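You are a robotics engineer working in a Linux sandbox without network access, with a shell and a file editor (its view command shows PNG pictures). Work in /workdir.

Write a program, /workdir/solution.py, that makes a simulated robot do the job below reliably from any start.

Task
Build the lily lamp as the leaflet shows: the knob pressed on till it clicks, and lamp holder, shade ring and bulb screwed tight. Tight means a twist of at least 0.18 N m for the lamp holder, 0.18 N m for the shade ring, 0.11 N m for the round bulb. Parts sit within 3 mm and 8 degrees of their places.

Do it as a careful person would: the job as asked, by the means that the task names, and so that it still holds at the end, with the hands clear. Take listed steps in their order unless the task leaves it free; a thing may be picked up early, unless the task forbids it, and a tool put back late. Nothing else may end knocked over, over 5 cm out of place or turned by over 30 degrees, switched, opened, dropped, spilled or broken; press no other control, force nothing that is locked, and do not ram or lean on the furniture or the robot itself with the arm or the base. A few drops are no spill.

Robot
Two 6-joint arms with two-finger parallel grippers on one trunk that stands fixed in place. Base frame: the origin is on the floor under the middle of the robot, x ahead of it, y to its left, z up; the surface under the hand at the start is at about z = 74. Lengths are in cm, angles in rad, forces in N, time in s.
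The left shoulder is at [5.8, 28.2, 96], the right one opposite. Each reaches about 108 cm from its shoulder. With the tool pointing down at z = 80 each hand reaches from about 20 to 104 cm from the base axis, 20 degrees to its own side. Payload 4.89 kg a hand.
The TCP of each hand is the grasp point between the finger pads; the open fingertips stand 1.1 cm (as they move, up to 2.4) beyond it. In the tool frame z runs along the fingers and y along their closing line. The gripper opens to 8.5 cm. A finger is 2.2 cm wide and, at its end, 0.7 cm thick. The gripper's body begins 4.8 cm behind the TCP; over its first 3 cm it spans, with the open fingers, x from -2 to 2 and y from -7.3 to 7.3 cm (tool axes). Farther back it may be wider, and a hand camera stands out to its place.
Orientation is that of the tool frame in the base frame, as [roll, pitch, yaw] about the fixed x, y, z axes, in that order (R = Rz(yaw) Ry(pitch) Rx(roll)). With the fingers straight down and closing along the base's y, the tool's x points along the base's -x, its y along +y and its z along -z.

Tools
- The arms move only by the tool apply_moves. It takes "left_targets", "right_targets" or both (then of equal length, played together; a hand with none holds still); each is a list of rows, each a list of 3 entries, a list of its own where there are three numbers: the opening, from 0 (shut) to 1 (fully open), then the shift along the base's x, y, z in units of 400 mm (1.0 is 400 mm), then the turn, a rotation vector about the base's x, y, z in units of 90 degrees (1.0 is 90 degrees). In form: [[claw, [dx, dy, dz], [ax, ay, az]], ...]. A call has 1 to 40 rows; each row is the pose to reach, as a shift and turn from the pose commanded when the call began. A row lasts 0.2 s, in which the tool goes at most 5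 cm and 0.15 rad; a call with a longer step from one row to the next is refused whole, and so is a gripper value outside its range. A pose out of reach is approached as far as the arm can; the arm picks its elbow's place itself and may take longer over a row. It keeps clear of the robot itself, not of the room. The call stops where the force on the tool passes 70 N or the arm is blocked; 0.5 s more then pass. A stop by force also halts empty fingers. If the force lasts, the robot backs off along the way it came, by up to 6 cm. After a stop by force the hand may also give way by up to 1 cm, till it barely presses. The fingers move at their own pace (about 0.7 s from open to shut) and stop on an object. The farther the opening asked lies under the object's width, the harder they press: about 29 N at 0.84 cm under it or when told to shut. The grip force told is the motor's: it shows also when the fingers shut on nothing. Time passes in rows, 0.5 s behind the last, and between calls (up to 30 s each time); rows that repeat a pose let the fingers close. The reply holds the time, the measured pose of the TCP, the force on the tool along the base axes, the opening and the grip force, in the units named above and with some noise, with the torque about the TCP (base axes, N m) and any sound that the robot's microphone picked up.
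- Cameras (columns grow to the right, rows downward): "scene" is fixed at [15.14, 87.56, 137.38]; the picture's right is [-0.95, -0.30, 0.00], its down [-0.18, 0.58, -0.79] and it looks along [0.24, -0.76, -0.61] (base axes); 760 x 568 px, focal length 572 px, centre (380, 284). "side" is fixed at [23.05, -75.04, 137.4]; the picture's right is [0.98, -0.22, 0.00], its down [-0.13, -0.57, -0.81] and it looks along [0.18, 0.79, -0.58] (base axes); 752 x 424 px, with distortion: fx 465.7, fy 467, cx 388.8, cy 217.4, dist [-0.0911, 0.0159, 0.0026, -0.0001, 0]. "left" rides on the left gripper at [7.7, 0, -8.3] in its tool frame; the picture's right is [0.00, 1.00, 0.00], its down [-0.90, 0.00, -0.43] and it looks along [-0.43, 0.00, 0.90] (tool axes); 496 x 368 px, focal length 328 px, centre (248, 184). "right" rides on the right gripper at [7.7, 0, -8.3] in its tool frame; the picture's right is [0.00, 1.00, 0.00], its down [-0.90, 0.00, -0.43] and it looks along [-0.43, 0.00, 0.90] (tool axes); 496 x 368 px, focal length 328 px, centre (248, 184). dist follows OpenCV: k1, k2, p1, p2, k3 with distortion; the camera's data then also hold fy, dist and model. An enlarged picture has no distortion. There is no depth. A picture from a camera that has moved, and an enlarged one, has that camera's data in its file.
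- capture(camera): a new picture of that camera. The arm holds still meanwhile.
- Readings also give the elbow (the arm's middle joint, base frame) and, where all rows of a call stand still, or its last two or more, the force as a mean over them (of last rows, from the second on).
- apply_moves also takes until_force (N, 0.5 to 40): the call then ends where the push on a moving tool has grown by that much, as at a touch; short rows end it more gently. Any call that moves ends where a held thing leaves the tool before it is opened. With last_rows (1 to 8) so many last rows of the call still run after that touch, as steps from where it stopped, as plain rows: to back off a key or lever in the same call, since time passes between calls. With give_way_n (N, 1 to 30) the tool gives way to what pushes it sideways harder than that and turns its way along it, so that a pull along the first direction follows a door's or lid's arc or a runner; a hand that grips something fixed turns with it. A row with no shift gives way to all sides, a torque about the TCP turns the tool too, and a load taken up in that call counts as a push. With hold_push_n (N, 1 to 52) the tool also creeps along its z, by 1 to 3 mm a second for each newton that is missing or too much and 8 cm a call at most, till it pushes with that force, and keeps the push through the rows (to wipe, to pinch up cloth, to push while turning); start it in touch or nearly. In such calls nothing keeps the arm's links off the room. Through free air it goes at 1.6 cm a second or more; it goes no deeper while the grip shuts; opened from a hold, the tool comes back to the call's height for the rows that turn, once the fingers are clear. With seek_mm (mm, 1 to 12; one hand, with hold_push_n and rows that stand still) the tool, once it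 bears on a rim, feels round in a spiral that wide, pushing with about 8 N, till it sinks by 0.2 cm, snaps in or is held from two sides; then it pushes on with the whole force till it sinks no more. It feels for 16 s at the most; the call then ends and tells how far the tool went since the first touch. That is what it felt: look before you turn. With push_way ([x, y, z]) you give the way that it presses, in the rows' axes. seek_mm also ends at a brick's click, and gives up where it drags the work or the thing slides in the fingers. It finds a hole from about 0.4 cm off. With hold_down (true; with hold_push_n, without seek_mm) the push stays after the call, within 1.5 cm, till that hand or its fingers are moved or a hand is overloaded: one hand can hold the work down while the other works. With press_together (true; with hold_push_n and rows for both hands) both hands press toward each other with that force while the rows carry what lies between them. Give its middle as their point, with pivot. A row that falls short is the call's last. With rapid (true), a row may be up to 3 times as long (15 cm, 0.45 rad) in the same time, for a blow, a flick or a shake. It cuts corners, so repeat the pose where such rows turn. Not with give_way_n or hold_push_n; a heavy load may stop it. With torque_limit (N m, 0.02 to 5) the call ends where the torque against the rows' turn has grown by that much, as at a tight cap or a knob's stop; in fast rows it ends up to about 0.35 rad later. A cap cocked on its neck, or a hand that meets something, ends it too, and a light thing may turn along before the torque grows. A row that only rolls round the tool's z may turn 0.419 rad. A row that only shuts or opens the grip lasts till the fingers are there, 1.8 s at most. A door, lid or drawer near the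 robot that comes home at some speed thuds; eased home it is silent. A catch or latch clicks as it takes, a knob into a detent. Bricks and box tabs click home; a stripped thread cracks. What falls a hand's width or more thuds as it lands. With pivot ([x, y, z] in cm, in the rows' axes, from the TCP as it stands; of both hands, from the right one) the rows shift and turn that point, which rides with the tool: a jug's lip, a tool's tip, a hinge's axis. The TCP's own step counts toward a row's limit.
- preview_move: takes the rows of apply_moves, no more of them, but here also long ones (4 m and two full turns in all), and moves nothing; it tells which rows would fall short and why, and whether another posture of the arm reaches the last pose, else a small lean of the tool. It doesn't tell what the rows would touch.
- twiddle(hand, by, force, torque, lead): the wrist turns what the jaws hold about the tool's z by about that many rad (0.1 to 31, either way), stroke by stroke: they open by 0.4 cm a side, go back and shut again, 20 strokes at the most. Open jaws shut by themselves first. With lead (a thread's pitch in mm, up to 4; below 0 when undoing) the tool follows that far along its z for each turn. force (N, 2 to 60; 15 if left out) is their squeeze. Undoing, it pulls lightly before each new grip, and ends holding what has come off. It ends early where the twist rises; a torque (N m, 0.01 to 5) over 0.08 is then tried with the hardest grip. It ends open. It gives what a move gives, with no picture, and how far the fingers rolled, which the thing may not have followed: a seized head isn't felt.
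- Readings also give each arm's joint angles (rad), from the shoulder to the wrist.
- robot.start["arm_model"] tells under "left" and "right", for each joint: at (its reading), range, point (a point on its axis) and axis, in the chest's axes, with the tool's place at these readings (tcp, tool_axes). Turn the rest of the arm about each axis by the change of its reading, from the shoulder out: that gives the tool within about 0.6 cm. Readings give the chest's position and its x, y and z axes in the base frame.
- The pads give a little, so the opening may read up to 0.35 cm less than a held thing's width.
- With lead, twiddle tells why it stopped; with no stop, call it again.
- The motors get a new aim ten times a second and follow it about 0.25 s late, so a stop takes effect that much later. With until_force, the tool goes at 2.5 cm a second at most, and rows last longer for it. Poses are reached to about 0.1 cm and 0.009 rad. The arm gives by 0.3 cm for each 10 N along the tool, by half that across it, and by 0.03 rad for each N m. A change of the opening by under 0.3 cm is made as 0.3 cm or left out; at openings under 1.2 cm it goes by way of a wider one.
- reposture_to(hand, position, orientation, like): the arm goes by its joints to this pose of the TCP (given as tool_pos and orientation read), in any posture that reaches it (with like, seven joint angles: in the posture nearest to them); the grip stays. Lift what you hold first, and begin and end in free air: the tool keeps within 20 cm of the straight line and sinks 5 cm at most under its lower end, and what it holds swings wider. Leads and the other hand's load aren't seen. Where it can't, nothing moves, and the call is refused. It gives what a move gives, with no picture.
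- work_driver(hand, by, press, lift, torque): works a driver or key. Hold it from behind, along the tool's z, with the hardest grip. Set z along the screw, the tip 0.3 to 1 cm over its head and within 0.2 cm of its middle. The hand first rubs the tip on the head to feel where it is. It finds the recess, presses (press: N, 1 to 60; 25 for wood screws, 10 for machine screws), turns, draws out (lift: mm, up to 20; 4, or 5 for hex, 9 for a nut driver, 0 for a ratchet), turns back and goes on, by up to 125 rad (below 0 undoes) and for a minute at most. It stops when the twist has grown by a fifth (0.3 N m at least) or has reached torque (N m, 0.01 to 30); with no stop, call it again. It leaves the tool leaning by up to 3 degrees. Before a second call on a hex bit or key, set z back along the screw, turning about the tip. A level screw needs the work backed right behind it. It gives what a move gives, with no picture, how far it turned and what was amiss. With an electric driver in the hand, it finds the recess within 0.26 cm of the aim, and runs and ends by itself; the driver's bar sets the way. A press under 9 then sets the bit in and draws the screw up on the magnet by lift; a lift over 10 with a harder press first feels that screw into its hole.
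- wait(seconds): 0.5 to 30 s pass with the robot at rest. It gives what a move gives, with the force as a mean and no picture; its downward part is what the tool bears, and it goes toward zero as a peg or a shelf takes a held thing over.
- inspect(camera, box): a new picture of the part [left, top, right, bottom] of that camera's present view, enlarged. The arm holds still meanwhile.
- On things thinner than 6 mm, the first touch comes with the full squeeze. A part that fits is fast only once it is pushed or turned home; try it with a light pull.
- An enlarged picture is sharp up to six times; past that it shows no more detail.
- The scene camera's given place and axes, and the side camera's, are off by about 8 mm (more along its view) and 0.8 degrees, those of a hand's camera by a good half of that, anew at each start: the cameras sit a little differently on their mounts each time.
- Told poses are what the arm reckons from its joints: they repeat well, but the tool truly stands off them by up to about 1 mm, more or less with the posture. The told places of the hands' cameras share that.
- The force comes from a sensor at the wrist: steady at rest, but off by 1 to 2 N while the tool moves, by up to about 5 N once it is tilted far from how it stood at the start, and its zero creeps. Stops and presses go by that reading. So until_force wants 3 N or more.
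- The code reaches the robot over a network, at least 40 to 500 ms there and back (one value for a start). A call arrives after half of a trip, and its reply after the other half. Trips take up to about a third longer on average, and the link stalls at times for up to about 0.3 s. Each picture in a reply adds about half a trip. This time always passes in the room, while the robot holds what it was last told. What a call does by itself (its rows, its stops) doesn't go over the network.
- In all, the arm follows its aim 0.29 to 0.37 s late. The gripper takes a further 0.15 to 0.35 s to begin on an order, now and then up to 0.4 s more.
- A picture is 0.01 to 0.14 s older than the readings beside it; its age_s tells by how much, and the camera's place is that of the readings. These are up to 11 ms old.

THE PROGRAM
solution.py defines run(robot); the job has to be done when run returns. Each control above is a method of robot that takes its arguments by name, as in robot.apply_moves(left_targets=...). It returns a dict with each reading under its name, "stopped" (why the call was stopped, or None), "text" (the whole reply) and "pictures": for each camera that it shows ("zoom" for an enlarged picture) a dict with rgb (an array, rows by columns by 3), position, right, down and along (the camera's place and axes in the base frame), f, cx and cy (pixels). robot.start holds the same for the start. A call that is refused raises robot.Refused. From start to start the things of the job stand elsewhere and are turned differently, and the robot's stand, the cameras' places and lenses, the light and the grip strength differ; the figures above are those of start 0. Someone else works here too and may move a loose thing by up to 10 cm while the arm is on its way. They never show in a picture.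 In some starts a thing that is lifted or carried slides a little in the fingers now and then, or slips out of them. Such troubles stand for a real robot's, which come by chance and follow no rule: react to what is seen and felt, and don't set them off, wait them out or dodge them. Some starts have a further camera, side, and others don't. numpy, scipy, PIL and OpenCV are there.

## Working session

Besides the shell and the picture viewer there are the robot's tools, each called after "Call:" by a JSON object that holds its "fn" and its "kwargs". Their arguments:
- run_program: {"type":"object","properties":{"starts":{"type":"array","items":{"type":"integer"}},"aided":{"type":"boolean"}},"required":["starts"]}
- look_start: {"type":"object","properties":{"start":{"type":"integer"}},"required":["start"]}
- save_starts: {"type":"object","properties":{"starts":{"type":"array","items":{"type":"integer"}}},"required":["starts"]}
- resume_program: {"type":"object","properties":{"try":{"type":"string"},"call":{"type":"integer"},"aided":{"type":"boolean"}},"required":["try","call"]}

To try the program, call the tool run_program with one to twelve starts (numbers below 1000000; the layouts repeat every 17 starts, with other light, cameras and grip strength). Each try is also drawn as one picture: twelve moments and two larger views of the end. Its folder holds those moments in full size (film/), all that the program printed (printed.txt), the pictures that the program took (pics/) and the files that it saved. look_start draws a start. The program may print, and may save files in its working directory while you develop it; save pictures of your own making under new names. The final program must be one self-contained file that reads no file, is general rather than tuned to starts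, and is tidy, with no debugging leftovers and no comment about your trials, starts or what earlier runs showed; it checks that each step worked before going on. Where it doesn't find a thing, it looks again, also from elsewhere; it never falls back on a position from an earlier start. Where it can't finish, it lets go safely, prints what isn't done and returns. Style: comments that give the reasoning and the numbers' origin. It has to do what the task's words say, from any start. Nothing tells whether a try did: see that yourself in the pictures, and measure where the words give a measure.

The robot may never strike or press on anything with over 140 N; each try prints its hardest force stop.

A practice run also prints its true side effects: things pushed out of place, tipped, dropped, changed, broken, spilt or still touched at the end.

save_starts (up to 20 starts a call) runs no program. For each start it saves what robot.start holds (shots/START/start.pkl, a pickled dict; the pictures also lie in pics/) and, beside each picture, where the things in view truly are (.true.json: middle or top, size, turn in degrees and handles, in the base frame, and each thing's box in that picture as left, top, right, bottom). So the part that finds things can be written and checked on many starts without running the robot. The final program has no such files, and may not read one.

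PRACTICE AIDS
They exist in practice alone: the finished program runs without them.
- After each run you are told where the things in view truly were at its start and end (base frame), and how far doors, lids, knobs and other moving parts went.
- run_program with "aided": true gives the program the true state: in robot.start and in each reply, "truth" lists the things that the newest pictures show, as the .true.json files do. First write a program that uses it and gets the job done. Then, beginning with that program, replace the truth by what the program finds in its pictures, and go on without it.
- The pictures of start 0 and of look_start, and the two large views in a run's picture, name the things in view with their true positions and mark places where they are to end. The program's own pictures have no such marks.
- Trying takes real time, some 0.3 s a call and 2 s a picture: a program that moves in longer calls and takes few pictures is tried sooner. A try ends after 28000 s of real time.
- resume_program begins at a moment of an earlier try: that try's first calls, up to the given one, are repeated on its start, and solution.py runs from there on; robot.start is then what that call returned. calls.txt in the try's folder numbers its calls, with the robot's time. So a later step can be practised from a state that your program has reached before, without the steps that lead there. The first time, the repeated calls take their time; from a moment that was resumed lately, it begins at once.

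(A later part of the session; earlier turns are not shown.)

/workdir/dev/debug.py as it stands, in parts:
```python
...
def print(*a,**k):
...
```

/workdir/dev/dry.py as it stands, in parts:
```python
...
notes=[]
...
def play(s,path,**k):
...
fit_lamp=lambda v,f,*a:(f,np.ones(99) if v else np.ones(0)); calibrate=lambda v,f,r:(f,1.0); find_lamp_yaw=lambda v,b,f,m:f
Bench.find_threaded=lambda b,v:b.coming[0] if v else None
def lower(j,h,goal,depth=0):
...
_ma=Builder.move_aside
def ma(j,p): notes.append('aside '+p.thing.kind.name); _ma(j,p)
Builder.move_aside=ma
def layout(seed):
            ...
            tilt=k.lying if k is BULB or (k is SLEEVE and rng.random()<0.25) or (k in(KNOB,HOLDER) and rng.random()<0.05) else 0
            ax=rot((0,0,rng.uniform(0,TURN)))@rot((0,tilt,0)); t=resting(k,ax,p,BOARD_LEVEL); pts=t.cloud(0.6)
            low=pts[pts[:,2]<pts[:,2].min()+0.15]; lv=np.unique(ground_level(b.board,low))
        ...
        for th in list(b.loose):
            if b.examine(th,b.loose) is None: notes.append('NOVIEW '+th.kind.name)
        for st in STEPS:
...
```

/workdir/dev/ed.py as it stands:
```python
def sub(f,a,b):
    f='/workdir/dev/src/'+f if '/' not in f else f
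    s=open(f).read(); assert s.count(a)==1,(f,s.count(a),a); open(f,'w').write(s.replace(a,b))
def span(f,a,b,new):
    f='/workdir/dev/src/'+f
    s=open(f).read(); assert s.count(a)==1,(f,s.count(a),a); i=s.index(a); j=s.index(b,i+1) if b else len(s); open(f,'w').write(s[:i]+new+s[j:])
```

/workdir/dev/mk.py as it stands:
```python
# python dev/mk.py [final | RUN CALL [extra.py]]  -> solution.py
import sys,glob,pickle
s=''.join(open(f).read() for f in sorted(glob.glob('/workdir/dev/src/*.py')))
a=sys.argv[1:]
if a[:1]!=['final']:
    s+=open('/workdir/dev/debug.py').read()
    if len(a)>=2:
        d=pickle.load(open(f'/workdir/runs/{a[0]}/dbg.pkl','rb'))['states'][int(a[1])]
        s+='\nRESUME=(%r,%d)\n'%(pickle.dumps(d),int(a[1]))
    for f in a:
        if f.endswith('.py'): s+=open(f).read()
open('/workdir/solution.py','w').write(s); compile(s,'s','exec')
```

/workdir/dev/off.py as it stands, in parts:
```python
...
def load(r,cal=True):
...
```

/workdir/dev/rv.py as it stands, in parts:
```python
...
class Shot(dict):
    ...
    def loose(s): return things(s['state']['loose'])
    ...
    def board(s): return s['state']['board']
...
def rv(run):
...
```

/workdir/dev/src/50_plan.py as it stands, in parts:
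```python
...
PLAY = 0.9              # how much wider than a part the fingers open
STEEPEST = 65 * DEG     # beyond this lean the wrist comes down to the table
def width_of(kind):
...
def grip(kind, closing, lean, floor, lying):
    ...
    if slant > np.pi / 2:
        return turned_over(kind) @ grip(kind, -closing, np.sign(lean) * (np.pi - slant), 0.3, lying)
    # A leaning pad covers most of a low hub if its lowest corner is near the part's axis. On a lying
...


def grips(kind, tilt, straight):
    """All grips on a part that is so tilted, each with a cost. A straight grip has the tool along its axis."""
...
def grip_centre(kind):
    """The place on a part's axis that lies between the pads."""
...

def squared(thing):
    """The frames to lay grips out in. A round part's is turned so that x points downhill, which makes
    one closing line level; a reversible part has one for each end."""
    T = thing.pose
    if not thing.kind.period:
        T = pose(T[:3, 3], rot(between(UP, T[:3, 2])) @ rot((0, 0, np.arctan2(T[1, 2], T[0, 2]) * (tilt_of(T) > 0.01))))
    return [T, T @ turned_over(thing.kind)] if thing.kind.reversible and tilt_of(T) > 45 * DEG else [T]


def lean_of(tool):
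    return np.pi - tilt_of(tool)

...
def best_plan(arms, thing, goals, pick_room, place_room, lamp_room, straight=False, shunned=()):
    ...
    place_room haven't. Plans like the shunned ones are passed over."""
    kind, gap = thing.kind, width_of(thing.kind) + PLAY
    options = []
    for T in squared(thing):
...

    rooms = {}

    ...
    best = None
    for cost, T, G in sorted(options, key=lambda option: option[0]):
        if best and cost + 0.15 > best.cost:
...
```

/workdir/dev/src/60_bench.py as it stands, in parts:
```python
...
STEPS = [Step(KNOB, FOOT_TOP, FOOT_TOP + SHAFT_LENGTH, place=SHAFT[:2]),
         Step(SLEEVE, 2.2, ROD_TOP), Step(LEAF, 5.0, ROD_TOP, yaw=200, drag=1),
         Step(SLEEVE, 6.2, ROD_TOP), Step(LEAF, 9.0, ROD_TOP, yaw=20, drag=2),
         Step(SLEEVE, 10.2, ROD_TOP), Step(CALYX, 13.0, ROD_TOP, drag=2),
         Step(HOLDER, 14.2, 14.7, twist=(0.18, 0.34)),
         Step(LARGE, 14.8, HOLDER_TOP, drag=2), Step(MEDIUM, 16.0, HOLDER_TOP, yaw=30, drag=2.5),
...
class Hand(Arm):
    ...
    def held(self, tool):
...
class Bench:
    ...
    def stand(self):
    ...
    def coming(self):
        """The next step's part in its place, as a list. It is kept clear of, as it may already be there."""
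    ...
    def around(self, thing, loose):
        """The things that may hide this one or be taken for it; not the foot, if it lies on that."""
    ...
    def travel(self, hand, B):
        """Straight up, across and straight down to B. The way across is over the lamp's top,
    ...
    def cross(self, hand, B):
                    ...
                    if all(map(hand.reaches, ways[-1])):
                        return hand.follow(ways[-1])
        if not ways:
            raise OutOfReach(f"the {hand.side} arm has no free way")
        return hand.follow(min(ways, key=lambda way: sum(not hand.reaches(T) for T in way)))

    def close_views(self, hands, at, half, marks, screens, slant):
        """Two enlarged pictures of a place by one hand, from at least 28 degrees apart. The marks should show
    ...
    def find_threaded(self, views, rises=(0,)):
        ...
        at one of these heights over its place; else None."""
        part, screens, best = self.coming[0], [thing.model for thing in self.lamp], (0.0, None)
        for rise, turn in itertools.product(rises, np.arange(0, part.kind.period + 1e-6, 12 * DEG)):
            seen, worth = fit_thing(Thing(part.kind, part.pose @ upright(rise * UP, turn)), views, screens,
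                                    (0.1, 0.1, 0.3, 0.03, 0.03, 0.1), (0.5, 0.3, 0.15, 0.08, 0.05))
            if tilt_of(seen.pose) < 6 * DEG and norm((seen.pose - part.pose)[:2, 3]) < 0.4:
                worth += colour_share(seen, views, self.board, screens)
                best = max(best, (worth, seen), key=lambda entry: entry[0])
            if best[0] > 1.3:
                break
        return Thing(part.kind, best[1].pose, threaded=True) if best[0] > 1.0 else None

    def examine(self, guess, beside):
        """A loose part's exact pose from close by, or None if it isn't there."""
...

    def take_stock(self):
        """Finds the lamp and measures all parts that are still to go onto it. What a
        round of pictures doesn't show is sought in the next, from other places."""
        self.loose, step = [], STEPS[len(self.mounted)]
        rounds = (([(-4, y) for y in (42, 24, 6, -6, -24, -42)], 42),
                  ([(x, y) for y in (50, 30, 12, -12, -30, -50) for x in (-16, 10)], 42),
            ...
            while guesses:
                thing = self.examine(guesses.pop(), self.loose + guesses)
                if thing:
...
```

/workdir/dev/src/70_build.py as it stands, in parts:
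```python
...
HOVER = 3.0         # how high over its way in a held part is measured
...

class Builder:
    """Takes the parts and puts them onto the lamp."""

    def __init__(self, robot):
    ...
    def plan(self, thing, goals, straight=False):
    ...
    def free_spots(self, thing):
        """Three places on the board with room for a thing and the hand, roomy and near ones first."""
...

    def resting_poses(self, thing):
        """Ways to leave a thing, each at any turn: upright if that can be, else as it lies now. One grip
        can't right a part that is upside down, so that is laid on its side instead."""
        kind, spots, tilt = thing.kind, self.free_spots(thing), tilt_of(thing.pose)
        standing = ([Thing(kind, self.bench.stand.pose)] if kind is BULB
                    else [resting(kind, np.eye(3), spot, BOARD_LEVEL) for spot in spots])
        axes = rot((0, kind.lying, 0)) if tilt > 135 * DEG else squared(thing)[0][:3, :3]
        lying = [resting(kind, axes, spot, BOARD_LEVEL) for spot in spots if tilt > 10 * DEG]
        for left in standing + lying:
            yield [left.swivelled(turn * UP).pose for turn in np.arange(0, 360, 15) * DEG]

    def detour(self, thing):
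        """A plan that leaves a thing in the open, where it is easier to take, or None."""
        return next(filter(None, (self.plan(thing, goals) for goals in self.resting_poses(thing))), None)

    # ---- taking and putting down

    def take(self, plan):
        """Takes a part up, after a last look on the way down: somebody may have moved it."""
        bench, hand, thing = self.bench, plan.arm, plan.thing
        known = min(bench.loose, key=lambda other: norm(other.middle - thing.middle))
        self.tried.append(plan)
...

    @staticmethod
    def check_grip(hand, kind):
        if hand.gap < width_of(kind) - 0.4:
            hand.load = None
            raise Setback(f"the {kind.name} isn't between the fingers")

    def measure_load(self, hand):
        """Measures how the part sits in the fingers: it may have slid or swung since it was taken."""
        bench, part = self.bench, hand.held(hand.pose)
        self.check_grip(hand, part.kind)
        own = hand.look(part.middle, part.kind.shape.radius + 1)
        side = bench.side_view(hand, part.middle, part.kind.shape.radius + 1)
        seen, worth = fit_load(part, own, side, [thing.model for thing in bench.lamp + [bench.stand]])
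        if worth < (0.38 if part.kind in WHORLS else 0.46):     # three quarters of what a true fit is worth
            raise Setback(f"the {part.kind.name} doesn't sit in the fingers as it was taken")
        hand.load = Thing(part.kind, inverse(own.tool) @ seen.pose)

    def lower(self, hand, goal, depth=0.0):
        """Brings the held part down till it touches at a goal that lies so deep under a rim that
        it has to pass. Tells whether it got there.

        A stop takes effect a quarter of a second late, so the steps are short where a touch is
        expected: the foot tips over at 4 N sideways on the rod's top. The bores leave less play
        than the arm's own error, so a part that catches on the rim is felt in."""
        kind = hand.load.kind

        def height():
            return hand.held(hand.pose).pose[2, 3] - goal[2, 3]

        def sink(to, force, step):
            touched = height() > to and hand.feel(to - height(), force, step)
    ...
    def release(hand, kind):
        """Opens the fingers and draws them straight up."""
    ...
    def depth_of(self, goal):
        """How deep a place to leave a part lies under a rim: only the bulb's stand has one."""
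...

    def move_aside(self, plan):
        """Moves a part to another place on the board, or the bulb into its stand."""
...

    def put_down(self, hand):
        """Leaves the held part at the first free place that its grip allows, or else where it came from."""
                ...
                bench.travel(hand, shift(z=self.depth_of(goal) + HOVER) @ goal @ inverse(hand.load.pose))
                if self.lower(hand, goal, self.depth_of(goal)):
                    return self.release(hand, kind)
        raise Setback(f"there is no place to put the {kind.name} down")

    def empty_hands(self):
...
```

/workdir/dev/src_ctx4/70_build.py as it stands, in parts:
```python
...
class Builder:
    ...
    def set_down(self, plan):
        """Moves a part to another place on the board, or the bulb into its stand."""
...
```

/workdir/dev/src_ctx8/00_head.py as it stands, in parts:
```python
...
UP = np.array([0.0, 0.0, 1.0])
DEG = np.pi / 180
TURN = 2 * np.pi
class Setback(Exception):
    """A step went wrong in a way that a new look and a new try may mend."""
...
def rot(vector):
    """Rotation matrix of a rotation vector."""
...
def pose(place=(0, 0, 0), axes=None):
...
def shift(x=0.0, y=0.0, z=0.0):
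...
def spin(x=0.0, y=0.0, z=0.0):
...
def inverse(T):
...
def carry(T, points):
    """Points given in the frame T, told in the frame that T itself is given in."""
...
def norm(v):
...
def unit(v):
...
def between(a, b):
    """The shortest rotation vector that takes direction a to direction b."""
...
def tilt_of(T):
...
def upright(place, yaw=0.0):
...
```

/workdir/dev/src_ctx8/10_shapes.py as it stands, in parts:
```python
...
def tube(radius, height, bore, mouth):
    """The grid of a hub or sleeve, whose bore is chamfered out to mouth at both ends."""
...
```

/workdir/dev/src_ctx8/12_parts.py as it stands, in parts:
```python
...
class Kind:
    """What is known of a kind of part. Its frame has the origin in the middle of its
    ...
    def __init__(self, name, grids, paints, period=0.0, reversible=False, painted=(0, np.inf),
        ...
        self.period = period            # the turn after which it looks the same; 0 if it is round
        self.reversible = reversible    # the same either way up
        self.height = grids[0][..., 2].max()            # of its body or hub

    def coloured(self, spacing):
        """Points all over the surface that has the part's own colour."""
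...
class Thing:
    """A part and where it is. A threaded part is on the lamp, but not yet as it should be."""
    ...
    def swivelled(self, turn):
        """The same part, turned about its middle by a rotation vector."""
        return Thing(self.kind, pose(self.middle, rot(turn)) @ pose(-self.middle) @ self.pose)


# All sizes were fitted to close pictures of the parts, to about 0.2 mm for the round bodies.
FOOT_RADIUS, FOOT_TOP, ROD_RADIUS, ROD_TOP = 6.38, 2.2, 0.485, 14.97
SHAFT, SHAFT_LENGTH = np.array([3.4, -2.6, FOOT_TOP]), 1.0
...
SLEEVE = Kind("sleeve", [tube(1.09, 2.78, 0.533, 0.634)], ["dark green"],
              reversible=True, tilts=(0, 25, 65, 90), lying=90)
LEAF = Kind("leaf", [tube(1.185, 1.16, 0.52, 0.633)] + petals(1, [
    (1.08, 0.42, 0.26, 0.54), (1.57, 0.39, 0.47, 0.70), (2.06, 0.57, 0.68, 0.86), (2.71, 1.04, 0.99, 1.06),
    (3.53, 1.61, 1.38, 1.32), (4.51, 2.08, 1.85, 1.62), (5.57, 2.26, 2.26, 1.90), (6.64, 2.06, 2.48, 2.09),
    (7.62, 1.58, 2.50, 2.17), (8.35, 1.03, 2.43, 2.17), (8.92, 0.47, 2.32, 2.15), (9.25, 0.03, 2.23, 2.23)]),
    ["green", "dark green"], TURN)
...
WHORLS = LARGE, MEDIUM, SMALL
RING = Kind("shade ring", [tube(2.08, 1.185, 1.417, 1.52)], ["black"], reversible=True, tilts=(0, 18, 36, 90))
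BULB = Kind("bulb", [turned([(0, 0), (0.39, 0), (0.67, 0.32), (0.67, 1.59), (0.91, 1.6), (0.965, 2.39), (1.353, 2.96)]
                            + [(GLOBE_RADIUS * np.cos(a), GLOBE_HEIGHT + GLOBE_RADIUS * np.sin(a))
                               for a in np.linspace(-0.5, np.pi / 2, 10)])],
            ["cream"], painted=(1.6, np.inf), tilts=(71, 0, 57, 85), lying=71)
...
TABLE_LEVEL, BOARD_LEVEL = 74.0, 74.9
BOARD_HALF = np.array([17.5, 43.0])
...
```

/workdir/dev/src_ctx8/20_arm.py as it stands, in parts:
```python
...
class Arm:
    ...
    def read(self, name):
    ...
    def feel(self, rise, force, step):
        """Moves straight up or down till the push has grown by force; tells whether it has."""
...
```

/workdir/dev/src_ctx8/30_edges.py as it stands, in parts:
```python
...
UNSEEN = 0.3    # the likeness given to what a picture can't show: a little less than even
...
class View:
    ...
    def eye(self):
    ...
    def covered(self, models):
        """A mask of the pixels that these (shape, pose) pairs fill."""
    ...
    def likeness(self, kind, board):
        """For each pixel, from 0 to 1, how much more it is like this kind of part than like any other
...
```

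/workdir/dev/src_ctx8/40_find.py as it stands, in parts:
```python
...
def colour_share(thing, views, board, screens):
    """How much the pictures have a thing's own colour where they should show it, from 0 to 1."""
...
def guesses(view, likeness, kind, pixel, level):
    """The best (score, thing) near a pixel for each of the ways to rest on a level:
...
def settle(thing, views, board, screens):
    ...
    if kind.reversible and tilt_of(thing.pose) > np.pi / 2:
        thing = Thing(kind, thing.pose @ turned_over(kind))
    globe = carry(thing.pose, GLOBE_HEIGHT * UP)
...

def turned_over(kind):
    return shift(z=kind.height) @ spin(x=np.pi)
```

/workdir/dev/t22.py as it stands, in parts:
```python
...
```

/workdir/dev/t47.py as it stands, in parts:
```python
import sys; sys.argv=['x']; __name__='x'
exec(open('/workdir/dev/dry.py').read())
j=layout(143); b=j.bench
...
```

```bash
cd /workdir && cat > /tmp/e3.py <<'E'
exec(open('/workdir/dev/ed.py').read())
sub('12_parts.py','# the same either way up','# whether it looks the same either way up')
sub('12_parts.py','''RING = Kind("shade ring", [tube(2.08, 1.185, 1.417, 1.52)], ["black"], reversible=True, tilts=(0, 18, 36, 90))''',
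'''RING = Kind("shade ring", [tube(2.08, 1.185, 1.417, 1.52)], ["black"], reversible=True, tilts=(0, 18, 36, 90), lying=90)''')
sub('12_parts.py','''        return Thing(self.kind, pose(self.middle, rot(turn)) @ pose(-self.middle) @ self.pose)
''','''        return Thing(self.kind, pose(self.middle, rot(turn)) @ pose(-self.middle) @ self.pose)

    def upended(self):
        return Thing(self.kind, self.pose @ self.kind.turned_over)
''')
sub('12_parts.py','''        self.height = grids[0][..., 2].max()            # of its body or hub
''','''        self.height = grids[0][..., 2].max()            # of its body or hub
        self.turned_over = shift(z=self.height) @ spin(x=np.pi)
''')
sub('40_find.py','thing = Thing(kind, thing.pose @ turned_over(kind))','thing = thing.upended()')
sub('40_find.py','''


def turned_over(kind):
    return shift(z=kind.height) @ spin(x=np.pi)
''','\n')
sub('50_plan.py','return turned_over(kind) @ grip','return kind.turned_over @ grip')
span('50_plan.py','def squared(thing):','def lean_of','''def squared(thing):
    """The frame to lay grips out in. A round part's is turned so that x points downhill, which makes
    one closing line level."""
    T = thing.pose
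    downhill = np.arctan2(T[1, 2], T[0, 2]) * (tilt_of(T) > 0.01)
    return T if thing.kind.period else upright(T[:3, 3], downhill) @ spin(y=tilt_of(T))


''')
span('50_plan.py','''    kind, gap = thing.kind, width_of(thing.kind) + PLAY
    options''','    rooms = {}','''    kind, gap, T = thing.kind, width_of(thing.kind) + PLAY, squared(thing)
    options = []
    for cost, G in grips(kind, tilt_of(T), straight):
        at_pick, at_goal = lean_of(T @ G), lean_of(goals[0] @ G)
        if max(at_pick, at_goal) < STEEPEST:
            # Fingers that close on a slope push the part along before they both hold it.
            options.append((cost + at_pick ** 2 + at_goal ** 2 + at_goal + 2 * (T @ G)[2, 1] ** 2, G))

''')
sub('50_plan.py','for cost, T, G in sorted','for cost, G in sorted')
sub('60_bench.py','''            if tilt_of(seen.pose) < 6 * DEG and norm((seen.pose - part.pose)[:2, 3]) < 0.4:
                worth += colour_share(seen, views, self.board, screens)
                best = max(best, (worth, seen), key=lambda entry: entry[0])
            if best[0] > 1.3:
                break
        return Thing(part.kind, best[1].pose, threaded=True) if best[0] > 1.0 else None
''','''            # Either test alone can be passed by what is on the lamp already.
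            if worth > 0.38 and tilt_of(seen.pose) < 6 * DEG and norm((seen.pose - part.pose)[:2, 3]) < 0.4:
                share = colour_share(seen, views, self.board, screens)
                if share > 0.35 and worth + share > best:
                    best, found = worth + share, Thing(part.kind, seen.pose, threaded=True)
            if best > 1.3:
                break
        return found
''')
sub('60_bench.py','''        part, screens, best = self.coming[0], [thing.model for thing in self.lamp], (0.0, None)
''','''        part, screens, best, found = self.coming[0], [thing.model for thing in self.lamp], 0.0, None
''')
span('60_bench.py','    def examine(self','    def take_stock','''    def examine(self, guess, beside, known):
        """A loose part's exact pose from close by, or None if it isn't there. known are the parts as they were."""
        cloud, near = guess.cloud(0.6), self.around(guess, beside)
        views = self.close_views(self.hands, guess.middle, guess.kind.shape.radius + 1.5,
                                 cloud[::len(cloud) // 30 + 1], self.lamp + near, 0.0)
        thing = measure(guess, views, self.board, near) if len(views) == 2 else None
        if thing and thing.kind.reversible and thing.pose[:3, 2] @ self.top_of(thing, known) < 0:
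            return thing.upended()
        return thing

    def top_of(self, thing, known):
        """Roughly where the top of a part points that looks the same from both ends; it should go on the way
        up that it was laid out. It points as it last did; if the part is new, upward, or away from the board
        that it has toppled off."""
        like = [other for other in known if other.kind is thing.kind and abs(other.pose[:3, 2] @ thing.pose[:3, 2]) > 0.7]
        if like:
            return min(like, key=lambda other: norm(other.middle - thing.middle)).pose[:3, 2]
        place = carry(inverse(self.board), thing.middle)[:2]
        return UP + self.board[:3, :2] @ unit(place - np.clip(place, -BOARD_HALF, BOARD_HALF))

''')
sub('60_bench.py','''        self.loose, step = [], STEPS[len(self.mounted)]
''','''        known, self.loose, step = self.loose, [], STEPS[len(self.mounted)]
''')
sub('60_bench.py','self.examine(guesses.pop(), self.loose + guesses)','self.examine(guesses.pop(), self.loose + guesses, known)')
span('70_build.py','    def resting_poses','    def detour','''    def resting_poses(self, thing):
        """Ways to leave a thing, each with a choice of turns: upright if that can be, else as it lies now, and
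        then best with its top away from the robot, where the hand has room to lean over it. One grip can't
        right a part that is upside down, so that is laid on its side instead, and a leaf stood on its tip."""
        kind, spots, tilt = thing.kind, self.free_spots(thing), tilt_of(thing.pose)
        standing = ([Thing(kind, self.bench.stand.pose)] if kind is BULB
                    else [resting(kind, np.eye(3), spot, BOARD_LEVEL) for spot in spots])
        axes = rot((0, kind.lying, 0)) if tilt > 135 * DEG else thing.pose[:3, :3]
        lying = [resting(kind, axes, spot, BOARD_LEVEL) for spot in spots if tilt > 10 * DEG]

        def turns(left):
            return [left.swivelled(turn * UP).pose for turn in np.arange(0, 360, 15) * DEG]

        yield from map(turns, standing)
        if kind is LEAF and tilt > ON_TIP:
            yield from ([on_tip(T, ON_TIP) for T in turns(left)] for left in standing)
        else:
            yield from filter(None, ([T for T in turns(left) if T[0, 2] > 0.5] for left in lying))
            yield from map(turns, lying)

''')
sub('70_build.py','''

class Builder:''','''ON_TIP = 85 * DEG   # the tilt at which a leaf stands on its tip, some 20 degrees short of its balance


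def on_tip(T, tilt):
    """The pose of a leaf at T when it is tilted to this angle on its tip, which stays over its place on the board."""
    tip = LEAF.shape.points[LEAF.shape.points[:, 0].argmax()]
    axes = rot((0, 0, np.arctan2(-T[0, 1], T[1, 1]))) @ rot((0, tilt, 0))
    return resting(LEAF, axes, carry(T, tip) + axes @ (LEAF.shape.middle - tip), BOARD_LEVEL).pose


class Builder:''')
span('70_build.py','    def move_aside','    def put_down','''    @staticmethod
    def lay_leaf(hand, goal):
        """Draws the hub of a leaf that stands on its tip back and down, while the tool comes upright.
        The leaf swings between the pads till it lies on its blade, at about 20 degrees."""
        start, hub = hand.pose, carry(hand.load.pose, grip_centre(LEAF))
        lean, path = between(start[:3, 2], -UP), []
        for share in np.linspace(0, 1, 25)[1:]:
            place = carry(on_tip(goal, ON_TIP + share * (20 * DEG - ON_TIP)), grip_centre(LEAF))
            path.append(pose(place, rot(share * lean) @ start[:3, :3]) @ pose(-hub))
        hand.play(path)
        hand.feel(-1.0, 4, 0.1)
        return on_tip(goal, 0)

    def move_aside(self, plan):
        """Moves a part to another place on the board, or the bulb into its stand."""
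        bench, hand, kind, goal = self.bench, plan.arm, plan.thing.kind, plan.goal
        self.take(plan)
        bench.travel(hand, shift(z=self.depth_of(goal) + HOVER) @ goal @ inverse(hand.load.pose))
        self.measure_load(hand)
        if not self.lower(hand, goal, self.depth_of(goal)):
            raise Setback(f"the {kind.name} doesn't come to rest in its place")
        if kind is LEAF and np.isclose(tilt_of(goal), ON_TIP):
            goal = self.lay_leaf(hand, goal)
        self.release(hand, kind)
        thing = bench.examine(Thing(kind, goal), bench.loose, [Thing(kind, goal)])
        bench.loose.append(thing or Thing(kind, goal))
        if thing is None:
            raise Setback(f"the {kind.name} isn't where it was put down")

''')
sub('70_build.py','''                    return self.release(hand, kind)
        raise Setback(f"there is no''','''                    bench.loose.append(Thing(kind, goal))
                    return self.release(hand, kind)
        raise Setback(f"there is no''')
sub('70_build.py','''                return hand
        raise Setback(f"the {step.kind.name} doesn't go on")''','''                return hand
        # Upside down the ring sinks onto the whorls without meeting its thread; nothing else tells that.
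        if step.kind is RING and hand.held(hand.pose).pose[2, 3] - goal[2, 3] < 0.2:
            hand.load, self.taken = hand.load.upended(), self.taken.upended()
        raise Setback(f"the {step.kind.name} doesn't go on")''')
E
python /tmp/e3.py; grep -n "turned_over\|squared" dev/src/*.py dev/debug.py dev/dry.py | cut -c1-150
python - <<'E'
exec(open('/workdir/dev/ed.py').read())
sub('/workdir/dev/dry.py','b.examine(th,b.loose)','b.examine(th,b.loose,b.loose)')
sub('/workdir/dev/dry.py','Bench.find_threaded=lambda b,v:','Bench.find_threaded=lambda b,v,*a:')
sub('/workdir/dev/dry.py',"            ax=rot((0,0,rng.uniform(0,TURN)))@rot((0,tilt,0)); t=","            yw=rng.uniform(0,TURN)\n            if k is SLEEVE and tilt: p[0]=c[0]-3-rng.uniform(19.2,20.8); yw=np.pi+rng.uniform(-.3,.3)\n            ax=rot((0,0,yw))@rot((0,tilt,0)); t=")
sub('/workdir/dev/dry.py',"def ma(j,p): notes.append('aside '+p.thing.kind.name)","def ma(j,p): notes.append('aside '+p.thing.kind.name+('' if p.thing.kind is BULB else ' %d'%round(tilt_of(p.goal)/DEG)))")
E
export OMP_NUM_THREADS=1; (timeout 560 python dev/dry.py 200 214 > /tmp/d1.txt 2>&1 &) ; timeout 560 python dev/dry.py 214 228 > /tmp/d2.txt 2>&1; cat /tmp/d1.txt /tmp/d2.txt | cut -c1-250
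```

```text
dev/src/12_parts.py:17:        self.turned_over = shift(z=self.height) @ spin(x=np.pi)
dev/src/12_parts.py:47:        return Thing(self.kind, self.pose @ self.kind.turned_over)
dev/src/50_plan.py:109:        return kind.turned_over @ grip(kind, -closing, np.sign(lean) * (np.pi - slant), 0.3, lying)
dev/src/50_plan.py:142:def squared(thing):
dev/src/50_plan.py:178:    kind, gap, T = thing.kind, width_of(thing.kind) + PLAY, squared(thing)
200 [44.  7.] -90 ok ['aside sleeve 90', 'aside shade ring 0'] 35s
201 [49.   5.4] -90 ok ['aside sleeve 90'] 30s
202 [44.   4.3] -90 ok ['aside sleeve 90', 'aside sleeve 90'] 34s
203 [49.   3.1] -90 ok ['aside sleeve 90', 'aside sleeve 90'] 33s
204 [59.   8.7] -90 ok ['aside sleeve 90'] 24s
205 [54.   1.7] -90 ok ['aside knob 90', "rows out 1 over -0.43 left ['put_on', 'take']", "rows out 1 over -0.43 left ['mount', 'put_on']"] 29s
206 [54.   3.7] -90 ok [] 33s
207 [44.   4.9] -90 ok ['aside sleeve 90', 'aside sleeve 90', 'aside sleeve 90', 'aside sleeve 90'] 44s
208 [74.   7.2] -90 ok [] 30s
209 [59.  6.] -90 ok ['aside sleeve 90', 'aside shade ring 0'] 31s
210 [49.   7.2] -90 ok ['aside sleeve 90', 'aside sleeve 90'] 34s
211 [44.   3.5] -90 ok ['aside sleeve 90'] 32s
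212 [44.   2.5] 62 ok [] 33s
213 [44.   7.5] -90 ok ['aside sleeve 90'] 30s
214 [44.   4.1] 169 ok ['aside sleeve 90', 'aside sleeve 90', 'aside sleeve 90', 'aside shade ring 0', 'aside shade ring 0'] 48s
215 [64.  -0.4] -172 ok [] 27s
216 [74.   7.8] -90 ok ["rows out 1 over 0.03 left ['put_on', 'take']", "rows out 1 over 0.03 left ['mount', 'put_on']"] 28s
217 [59.   7.7] -90 ok ['aside sleeve 90'] 33s
218 [54.   6.2] -90 ok ['aside shade ring 0'] 29s
219 [44.   2.5] 81 ok ['aside sleeve 90', 'aside shade ring 0'] 35s
220 [64.   1.2] 119 ok [] 29s
221 [49.   2.2] -90 ok ['aside sleeve 90'] 31s
222 [49.   7.4] -38 ok ['aside sleeve 90', 'aside sleeve 90', 'aside sleeve 90'] 40s
223 [49.   3.9] -90 ok ['aside shade ring 0'] 37s
224 [64.  2.] -90 ok ['aside sleeve 90'] 31s
225 [64.   4.2] -90 ok [] 28s
226 [74.   7.4] -140 ok ['aside sleeve 90'] 28s
227 [49.   4.9] -90 ok ['aside sleeve 90', 'aside sleeve 90', 'aside sleeve 90', 'aside shade ring 0'] 44s
```

```bash
cd /workdir && cat > /tmp/e4.py <<'E'
exec(open('/workdir/dev/ed.py').read())
span('70_build.py','    def move_aside','    def put_down','''    def set_down(self, hand, goal):
        """Leaves the held part at a place on the board, among the loose parts. Tells whether it came to rest there."""
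        kind = hand.load.kind
        if not self.lower(hand, goal, self.depth_of(goal)):
            return False
        if kind is LEAF and np.isclose(tilt_of(goal), ON_TIP):
            goal = self.lay_leaf(hand, goal)
        self.release(hand, kind)
        self.bench.loose.append(Thing(kind, goal))
        return True

    def move_aside(self, plan):
        """Moves a part to another place on the board, or the bulb into its stand."""
        bench, hand, name = self.bench, plan.arm, plan.thing.kind.name
        self.take(plan)
        bench.travel(hand, shift(z=self.depth_of(plan.goal) + HOVER) @ plan.goal @ inverse(hand.load.pose))
        self.measure_load(hand)
        if not self.set_down(hand, plan.goal):
            raise Setback(f"the {name} doesn't come to rest in its place")
        *rest, left = bench.loose
        seen = bench.examine(left, rest, [left])
        if seen is None:
            raise Setback(f"the {name} isn't where it was put down")
        bench.loose[-1] = seen

''')
sub('70_build.py','''                if self.lower(hand, goal, self.depth_of(goal)):
                    bench.loose.append(Thing(kind, goal))
                    return self.release(hand, kind)
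''','''                if self.set_down(hand, goal):
                    return
''')
E
python /tmp/e4.py; for s in 68 69 72 74 75; do grep "==" runs/032_start$s/log.txt | tail -12 | awk '{printf "%s:%s%s ", $1,$4,$5}'; echo; done; cat > dev/x_stopn.py <<'E'

_mountn=Builder.mount
def mountn(j,s):
    if not hasattr(j,'first'): j.first=len(j.bench.mounted)
    if len(j.bench.mounted)>j.first: raise SystemError('stop')
    _mountn(j,s)
Builder.mount=mountn
ATTEMPTS=3
E
grep -n "== mount 4" runs/032_start68/log.txt
```

```text
269:take_stock 354:mount3 383:mount4 394:take_stock 449:mount4 491:take_stock 547:mount4 547:take_stock 603:mount4 603:take_stock 659:mount4 659:step_back 
656:mount11 711:put_down 717:take_stock 744:mount11 779:put_down 785:take_stock 812:mount11 847:put_down 853:take_stock 880:mount11 914:step_back 915:put_down 
266:take_stock 365:mount3 389:mount4 400:take_stock 495:mount4 495:take_stock 591:mount4 591:take_stock 687:mount4 687:take_stock 783:mount4 783:step_back 
234:mount2 258:mount3 281:mount4 302:take_stock 358:mount4 358:take_stock 414:mount4 414:take_stock 470:mount4 470:take_stock 526:mount4 526:step_back 
240:mount2 264:mount3 287:mount4 298:take_stock 353:mount4 353:take_stock 409:mount4 409:take_stock 465:mount4 465:take_stock 521:mount4 521:step_back 
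169: 383 1005.5 == mount 4 leaf
253: 449 1173.4 == mount 4 leaf
351: 547 1438.7 == mount 4 leaf
429: 603 1587.6 == mount 4 leaf
507: 659 1735.4 == mount 4 leaf
```

```bash
cd /workdir && python dev/mk.py 032_start68 547 dev/x_stopn.py
```

```text
(no output)
```

Call:
{"fn": "resume_program", "kwargs": {"try": "032_start68", "call": 547, "aided": true}}

```text
start 68: the program ran to its end; ended at 1565 s after 46 calls; force stops 0; side effects: none; picture: runs/033_start68/film.png
truly, at the start (base frame, cm): lamp foot middle [49.0, 10.0, 82.4], turned -90.0 degrees; stem sleeve middle [39.7, -8.2, 76.3], turned 4.0 degrees; stem leaf middle [29.8, 48.4, 75.8], turned 34.0 degrees; stem sleeve middle [25.6, 24.0, 75.1], turned -88.0 degrees; stem leaf middle [26.6, 34.1, 75.3], turned 100.0 degrees; stem sleeve middle [39.1, 46.0, 76.3], turned 179.0 degrees; green star calyx middle [56.5, 23.0, 75.5], turned -90.0 degrees; large petal whorl middle [51.0, 41.5, 76.8], turned -90.0 degrees; medium petal whorl middle [53.0, -8.5, 77.1], turned -90.0 degrees; small petal whorl middle [39.0, -30.3, 77.3], turned -69.0 degrees; lamp holder middle [45.7, 24.8, 77.3], turned -119.0 degrees; shade ring middle [28.8, 7.5, 75.5], turned 46.0 degrees; round bulb middle [29.5, -15.6, 76.5], turned -137.0 degrees; dimmer knob middle [38.6, 20.7, 75.7], turned 51.0 degrees; lamp work board middle [46.0, 10.0, 75.2], turned -90.0 degrees; lily lamp leaflet middle [77.3, 7.3, 87.3], turned -91.0 degrees
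truly, at the end (base frame, cm): lamp foot middle [49.0, 10.0, 82.4], turned -90.0 degrees; stem sleeve middle [49.0, 9.9, 78.5], turned 5.0 degrees; stem leaf middle [47.6, 13.8, 81.2], turned 111.0 degrees; stem sleeve middle [25.6, 24.0, 75.1], turned -88.0 degrees; stem leaf middle [50.5, 6.2, 85.2], turned -68.0 degrees; stem sleeve middle [49.0, 10.0, 82.5], turned 130.0 degrees; green star calyx middle [56.5, 23.0, 75.5], turned -90.0 degrees; large petal whorl middle [56.1, 45.9, 76.8], turned -90.0 degrees; medium petal whorl middle [53.0, -8.5, 77.1], turned -90.0 degrees; small petal whorl middle [39.0, -30.3, 77.3], turned -69.0 degrees; lamp holder middle [36.0, -2.0, 77.3], turned -147.0 degrees; shade ring middle [28.8, 7.5, 75.5], turned 46.0 degrees; round bulb middle [29.5, -15.6, 76.5], turned -137.0 degrees; dimmer knob middle [46.4, 6.6, 77.9], turned 33.0 degrees; lamp work board middle [46.0, 10.0, 75.2], turned -90.0 degrees; lily lamp leaflet middle [77.3, 7.3, 87.3], turned -91.0 degrees
ion.py", line 2171, in build
    self.mount(STEPS[len(bench.mounted)])
    ~~~~~~~~~~^^^^^^^^^^^^^^^^^^^^^^^^^^^
  File "solution.py", line 2317, in mountn
    if len(j.bench.mounted)>j.first: raise SystemError('stop')
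                                     ^^^^^^^^^^^^^^^^^^^^^^^^^
SystemError: stop
```

```bash
cd /workdir; r=$(ls -d runs/* | tail -1); grep -v "fit_lamp\|colour\|fit find" $r/log.txt | grep -v "examine [^l]\|examine la" | cut -c1-200 | head -60
```

```text
 547    0.0 == mount 4 leaf
 547    0.0   move_aside [39.1  27.91 83.92] tilt 85.00
 547    0.0   take leaf left [42.11 31.45 75.71] lean 50 56 cost 3.37
 551 1452.8     fit take worth 0.83 shift [0.02 0.04 0.  ] turn [ 0.02 -0.01  0.11]
 554 1464.5   took gap 2.32
 559 1482.6     fit_load worth 0.75
 559 1482.6   load moved [ 0.   -0.01  0.  ] [-0.1  -0.44  0.79] old err [0.12 0.04 0.02] tilt 85/85 yawerr -1.9 new err [0.11 0.07 0.03] tilt 85/85 yawerr -1.7
 561 1486.7     feel False [-2.53  3.5   0.4 ] bottom [-9.88 17.9   9.5 ] F [-0.8 -0.5  5.2] 
 562 1488.8     feel True [-1.18  4.    0.1 ] bottom [-9.83 17.9   9.09] F [-0.5 -1.   5.7] 
 564 1497.2     feel True [-1.   4.   0.1] bottom [-13.31  12.21   1.43] F [0.2 0.3 0.7] 
 570 1508.7 examine leaf [38.   26.02 76.15] -> [38.87 26.42 76.15] tilt 0 err [-0.02  0.03 -0.  ] tilt 0/0 yawerr -0.2
 570 1508.7   take leaf left [38.87 26.42 76.15] lean 0 0 cost 0.67
 573 1513.6     fit take worth 0.82 shift [ 0.01 -0.   -0.  ] turn [-0.    0.01  0.06]
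 576 1525.0   took gap 2.40
 581 1540.6     fit_load worth 0.60
 581 1540.6   load moved [-0.01 -0.01 -0.  ] [ 0.05  0.1  -0.19] old err [0.05 0.03 0.02] tilt 0/1 yawerr 0.2 new err [0.06 0.02 0.02] tilt 0/1 yawerr 0.4
 582 1540.6   aim moved [ 0.03 -0.04] 0.00 err [ 0.04 -0.04  0.  ] tilt 0/0 yawerr 0.0
 584 1545.1     feel False [-2.54  3.5   0.4 ] bottom [ 0.05  0.03 15.44] F [ 0.7  0.7 -0.3] 
 585 1548.4     feel False [-1.17  3.5   0.1 ] bottom [ 0.03  0.03 14.27] F [0.5 0.1 0.1] 
 586 1551.8     feel False [-4.77 10.    0.4 ] bottom [ 0.06 -0.01  9.53] F [ 0.4 -0.4  0.1] 
 587 1554.2     feel True [-1.23  4.    0.1 ] bottom [0.03 0.   8.99] F [ 0.4 -0.1  1.2] 
 593 1564.3   threaded err [0.02 0.06 0.06] tilt 1/0 yawerr -0.3
 593 1564.3   confirm seen err [0.02 0.06 0.06] tilt 1/0 yawerr -0.3 SEAT err [0.06 0.01 0.  ] tilt 0/0 yawerr 0.0
 593 1564.3 Traceback (most recent call last):
  File "solution.py", line 2302, in run
    job=Builder(robot); restore(job,d); resumed(job)
                                        ~~~~~~~^^^^^
  File "solution.py", line 2310, in resumed
    job.get_ready=skip; job.build()
                        ~~~~~~~~~^^
  File "solution.py", line 2171, in build
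    self.mount(STEPS[len(bench.mounted)])
    ~~~~~~~~~~^^^^^^^^^^^^^^^^^^^^^^^^^^^
  File "solution.py", line 2317, in mountn
    if len(j.bench.mounted)>j.first: raise SystemError('stop')
                                     ^^^^^^^^^^^^^^^^^^^^^^^^^
SystemError: stop

 593 1564.3 END []
```

```bash
cd /workdir && python dev/mk.py 032_start69 744 dev/x_stopn.py
```

```text
(no output)
```

Call:
{"fn": "resume_program", "kwargs": {"try": "032_start69", "call": 744, "aided": true}}

```text
start 69: the program ran to its end; ended at 2516 s after 209 calls; force stops 0; side effects: none; picture: runs/034_start69/film.png
truly, at the start (base frame, cm): lamp foot middle [74.0, 5.0, 82.4], turned -90.0 degrees; stem sleeve middle [63.8, 31.9, 76.3], turned 55.0 degrees; stem leaf middle [58.1, 49.7, 74.8], turned 6.0 degrees; stem sleeve middle [50.6, 33.7, 75.1], turned 87.0 degrees; stem leaf middle [57.2, 25.4, 76.2], turned 167.0 degrees; stem sleeve middle [54.5, 14.5, 76.3], turned 77.0 degrees; green star calyx middle [81.5, 18.0, 75.5], turned -90.0 degrees; large petal whorl middle [76.0, 36.5, 76.8], turned -90.0 degrees; medium petal whorl middle [77.1, -12.2, 77.1], turned 87.0 degrees; small petal whorl middle [60.1, -33.2, 77.3], turned -77.0 degrees; lamp holder middle [62.6, 9.8, 77.3], turned -178.0 degrees; shade ring middle [59.9, 16.9, 75.5], turned 167.0 degrees; round bulb middle [63.5, -24.6, 76.5], turned 10.0 degrees; dimmer knob middle [56.3, 6.1, 75.7], turned 14.0 degrees; lamp work board middle [71.0, 5.0, 75.2], turned -90.0 degrees; red lead middle [81.7, -49.5, 74.3]
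truly, at the end (base frame, cm): lamp foot middle [73.9, 5.0, 82.4], turned -91.0 degrees; stem sleeve middle [73.9, 5.0, 82.5], turned 20.0 degrees; stem leaf middle [75.2, 1.2, 85.2], turned -72.0 degrees; stem sleeve middle [73.9, 5.0, 86.5], turned 25.0 degrees; stem leaf middle [72.6, 8.9, 81.2], turned 109.0 degrees; stem sleeve middle [73.9, 5.0, 78.5], turned 74.0 degrees; green star calyx middle [73.9, 4.5, 88.5], turned -92.0 degrees; large petal whorl middle [73.9, 5.0, 91.6], turned -89.0 degrees; medium petal whorl middle [73.9, 5.0, 93.1], turned 61.0 degrees; small petal whorl middle [73.9, 5.0, 94.5], turned -28.0 degrees; lamp holder middle [73.9, 5.0, 91.5], turned -50.0 degrees; shade ring middle [73.9, 5.0, 93.9], turned -53.0 degrees; round bulb middle [63.5, -24.6, 76.5], turned 10.0 degrees; dimmer knob middle [71.3, 1.7, 77.9], turned 10.0 degrees; lamp work board middle [71.0, 5.0, 75.2], turned -90.0 degrees
Step 12: the shade ring doesn't go on.
Step 12: the shade ring can't be taken as it lies.
ion.py", line 2171, in build
    self.mount(STEPS[len(bench.mounted)])
    ~~~~~~~~~~^^^^^^^^^^^^^^^^^^^^^^^^^^^
  File "solution.py", line 2317, in mountn
    if len(j.bench.mounted)>j.first: raise SystemError('stop')
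                                     ^^^^^^^^^^^^^^^^^^^^^^^^^
SystemError: stop
```

```bash
cd /workdir; r=$(ls -d runs/* | tail -1); grep -v "fit_lamp\|colour\|fit find\|fit_load\|aim moved\|fit take\|  File\|^    " $r/log.txt | cut -c1-200 | tail -n +18 | head -70
```

```text
 803 2095.3   sight left moved [-0.06  0.09] 0.00 err [-0.08  0.09  0.  ] tilt 0/0 yawerr 1.1
 803 2095.3   threaded None
 807 2106.3 examine shade ring [66.91 26.87 75.49] -> [66.94 26.85 75.49] tilt 180 err [-0.06 -0.05 -0.01] tilt 180/180
 812 2121.0 examine bulb [ 63.58 -24.64  76.53] -> [ 63.57 -24.59  76.53] tilt 71 err [0.07 0.01 0.03] tilt 71/71
 812 2121.0 stock 2 + 11
 812 2121.0 == mount 11 shade ring
 812 2121.0 PRINT Step 12: the shade ring can't be taken as it lies.
 812 2121.0 == take_stock
 831 2180.3   sight left moved [-0.   -0.03] 0.00 err [-0.08  0.06  0.  ] tilt 0/0 yawerr 1.1
 831 2180.3   threaded None
 835 2191.2 examine shade ring [66.93 26.77 75.51] -> [66.96 26.86 75.49] tilt 180 err [-0.04 -0.04 -0.01] tilt 180/180
 840 2206.1 examine bulb [ 63.56 -24.66  76.53] -> [ 63.59 -24.6   76.53] tilt 71 err [0.09 0.   0.03] tilt 71/71
 840 2206.1 stock 2 + 11
 840 2206.1 == mount 11 shade ring
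 840 2206.1   move_aside [72.4  27.1  76.98] tilt 90.00
 840 2206.1   take shade ring left [66.96 26.86 75.49] lean 40 50 cost 3.05
 847 2232.8   took gap 4.20
 852 2248.5   load moved [-0.02 -0.01 -0.02] [-2.19 -0.16  3.75] old err [-0.06  0.    0.  ] tilt 90/90 new err [-0.06 -0.    0.03] tilt 90/90
 854 2253.6     feel False [-2.53  3.5   0.4 ] bottom [-1.35 22.07  2.56] F [-1.1 -2.4 -0.5] 
 855 2256.0     feel True [-1.18  4.    0.1 ] bottom [-1.36 22.07  2.13] F [-0.7 -2.2  0.6] 
 861 2269.1 examine shade ring [72.97 26.95 76.98] -> [73.13 27.25 76.97] tilt 90 err [-0.07 -0.05 -0.03] tilt 90/90
 861 2269.1   move_aside [72.39 33.09 76.97] tilt 90.00
 861 2269.1   take shade ring left [73.13 27.25 76.97] lean 0 6 cost 0.42
 867 2289.2   took gap 3.88
 872 2302.6   load moved [ 0.04 -0.01  0.03] [ 0.94 -0.32  0.23] old err [-0.07 -0.02  0.12] tilt 90/90 new err [-0.11 -0.02  0.09] tilt 89/90
 874 2307.1     feel False [-2.5  3.5  0.4] bottom [-1.4  28.04  2.59] F [ 0.5 -0.4  0.1] 
 875 2309.5     feel True [-1.22  4.    0.1 ] bottom [-1.39 28.02  2.21] F [ 0.2 -0.2  1. ] 
 881 2321.3 examine shade ring [72.97 32.95 76.97] -> [73.   32.66 76.98] tilt 90 err [ 0.   -0.04 -0.02] tilt 90/90
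 881 2321.3   move_aside [72.97 26.95 74.9 ] tilt 0.00
 881 2321.3   take shade ring left [73.   32.66 76.98] lean 30 60 cost 2.89
 887 2345.3   took gap 4.08
 892 2361.1   load moved [-0.02  0.01 -0.01] [ 2.73  0.36 -2.01] old err [-0.09 -0.06 -0.12] tilt 0/0 new err [-0.12 -0.07 -0.13] tilt 0/0
 894 2366.4     feel False [-2.51  3.5   0.4 ] bottom [-0.84 21.95  0.54] F [-1.6 -2.9 -0.2] 
 895 2369.1     feel True [-1.24  4.    0.1 ] bottom [-0.82 21.94 -0.03] F [-1.3 -2.7  1.1] 
 901 2384.8 examine shade ring [72.97 26.95 75.49] -> [73.   27.   75.49] tilt 0 err [-0.   -0.   -0.01] tilt 0/0
 901 2384.8   take shade ring left [73.   27.   75.49] lean 0 0 cost 0.31
 907 2403.6   took gap 4.17
 912 2418.4   load moved [-0.01 -0.01 -0.01] [-0.1   0.4   4.21] old err [-0.1   0.04  0.  ] tilt 0/0 new err [-0.1   0.05  0.01] tilt 0/0
 915 2423.7     feel False [-2.51  3.5   0.4 ] bottom [-0.02 -0.01 19.39] F [-0.4 -1.1 -0.1] 
 916 2425.9     feel True [-1.19  4.    0.1 ] bottom [-0.02  0.05 18.88] F [0.1 0.5 0.5] 
 917 2434.8     turn False roll 2.75 z 21.35 21.17 F [-0.5 -0.3  3.8] M [0.19 0.05 0.03] gap 4.17
 918 2437.4     feel True [0.8 9.  0.1] bottom [-0.04  0.04 18.71] F [-0.9 -1.5 -2.4] 
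 920 2440.9 == screw
 926 2462.9     turn False roll 2.75 z 21.06 20.90 F [-0.9 -0.7  3.6] M [0.12 0.01 0.04] gap 4.17
 932 2481.2     turn True roll 1.86 z 21.11 20.95 F [-0.1 -1.   0.6] M [ 0.1  -0.05 -0.11] gap 4.11
 947 2502.2     ramp [0.21 0.17 0.25 0.29 0.28]
 953 2515.9   threaded err [ 0.   -0.03 -0.03] tilt 1/0
 953 2515.9   confirm seen err [ 0.   -0.03 -0.03] tilt 1/0 SEAT err [ 0.   -0.01 -0.01] tilt 0/0
 953 2515.9 Traceback (most recent call last):
SystemError: stop

 953 2515.9 END []
```

```bash
cd /workdir && cat dev/t30.py | head -30; cat > dev/t56.py <<'E'
exec(open('/workdir/dev/t30.py').read().split('if __name__')[0])
for n in (812,840):
    j=builder_of('034_start69',n); b=j.bench
    th=[t for t in b.loose if t.kind is RING][0]; print(th.pose.round(4),tilt_of(th.pose))
    for goals in j.resting_poses(th):
        p=j.plan(th,goals); print(len(goals),round(tilt_of(goals[0])/DEG),p and (p.cost,lean_of(p.pick)/DEG))
E
python dev/t56.py
```

```text
exec(open('/workdir/dev/t22.py').read())
def builder_of(run,n):
    d=pickle.load(open(f'/workdir/runs/{run}/dbg.pkl','rb')); s=d['states'][n]
    j=Builder.__new__(Builder); j.bench=bench_of(s); j.tried=[]; j.taken=None
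    for h in j.bench.hands: vars(h.camera).update(s['cams'][h.side])
    return j,d
if __name__=='__main__':
    j,d=builder_of('021_start32',451); b=j.bench
    Bench.travel=lambda s,h,T:print(h.side,T[:3,3],'lean',lean_of(T)/DEG,h.solve(T)[0],'\n',h.solve(T)[1])
    Hand.look=lambda *a:None
    b.lamp_views(b.hands[1]); print(b.foot[:3,3])
    j,d=builder_of('021_start30',407); b=j.bench
    ring=[t for t in b.loose if t.kind is RING][0]
    p=j.detour(ring); 
    for T in way_in(p.pick,False): b.travel(p.arm,T)Traceback (most recent call last):
  File "/workdir/dev/t56.py", line 3, in <module>
    j=builder_of('034_start69',n); b=j.bench
                                     ^^^^^^^
AttributeError: 'tuple' object has no attribute 'bench'
```

```bash
cd /workdir && sed -i "s/j=builder_of('034_start69',n)/j,_=builder_of('034_start69',n)/" dev/t56.py && python dev/t56.py
```

```text
[[ 1.    0.    0.   66.94]
 [ 0.   -1.   -0.   26.85]
 [ 0.    0.   -1.   76.08]
 [ 0.    0.    0.    1.  ]] 3.141592611442945
24 0 None
24 0 None
24 0 None
9 90 None
9 90 None
9 90 None
24 90 None
24 90 None
24 90 None
[[ 1.    0.02  0.   66.96]
 [ 0.02 -1.   -0.   26.86]
 [ 0.    0.   -1.   76.08]
 [ 0.    0.    0.    1.  ]] 3.1415925886371374
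24 0 None
24 0 None
24 0 None
9 90 (np.float64(3.050390934023798), np.float64(40.026406928026816))
9 90 (np.float64(3.049812279136152), np.float64(40.026406928026816))
9 90 (np.float64(2.5044867959123205), np.float64(40.026406928026816))
24 90 (np.float64(3.050390934023798), np.float64(40.026406928026816))
24 90 (np.float64(3.049812279136152), np.float64(40.026406928026816))
24 90 (np.float64(2.5044867959123205), np.float64(40.026406928026816))
```

```bash
cd /workdir && sed -i 's/downhill = np.arctan2(T\[1, 2\], T\[0, 2\]) \* (tilt_of(T) > 0.01)/downhill = np.arctan2(T[1, 2], T[0, 2]) * (norm(T[:2, 2]) > 0.01)/' dev/src/50_plan.py && python dev/t56.py | tail -20; cat > dev/t57.py <<'E'
exec(open('/workdir/dev/rv.py').read())
S=rv('032_start75'); ns=[n for n in S if 465<=n<=521]
s=S[504]; board=s.board
views=[S[502].view,S[504].view]
lamp=s.lamp
print([ (t['name'],t['centre'],t['yaw'],t['tilt']) for t in s['truth'] if 'leaf' in t['name']])
ims=[]
for v in views:
    l=v.likeness(LEAF,board); ims+= [np.dstack([l*255]*3).astype(np.uint8), np.dstack([np.where(v.covered([t.model for t in lamp[1:]]),UNSEEN,l)*255]*3).astype(np.uint8)]
mont(ims,4)
E
python dev/t57.py
```

```text
24 0 None
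9 90 (np.float64(3.0493684005142385), np.float64(40.02640823470333))
9 90 (np.float64(3.0501593186925553), np.float64(40.02640823470333))
9 90 (np.float64(2.505482988858151), np.float64(40.02640823470333))
24 90 (np.float64(3.0493684005142385), np.float64(40.02640823470333))
24 90 (np.float64(3.0501593186925553), np.float64(40.02640823470333))
24 90 (np.float64(2.505482988858151), np.float64(40.02640823470333))
[[ 1.    0.02  0.   66.96]
 [ 0.02 -1.   -0.   26.86]
 [ 0.    0.   -1.   76.08]
 [ 0.    0.    0.    1.  ]] 3.1415925886371374
24 0 None
24 0 None
24 0 None
9 90 (np.float64(3.0493717883767792), np.float64(40.026406928026816))
9 90 (np.float64(3.0501559482970517), np.float64(40.026406928026816))
9 90 (np.float64(2.5054877096418653), np.float64(40.026406928026816))
24 90 (np.float64(3.0493717883767792), np.float64(40.026406928026816))
24 90 (np.float64(3.0501559482970517), np.float64(40.026406928026816))
24 90 (np.float64(2.5054877096418653), np.float64(40.026406928026816))
[('stem leaf', [51.6, 10.1, 81.2], 112.0, 0), ('stem leaf', [59.4, 8.7, 77.3], 6.0, 176), ('lily lamp leaflet', [82.1, 11.9, 87.3], -88.0, 0)]
```

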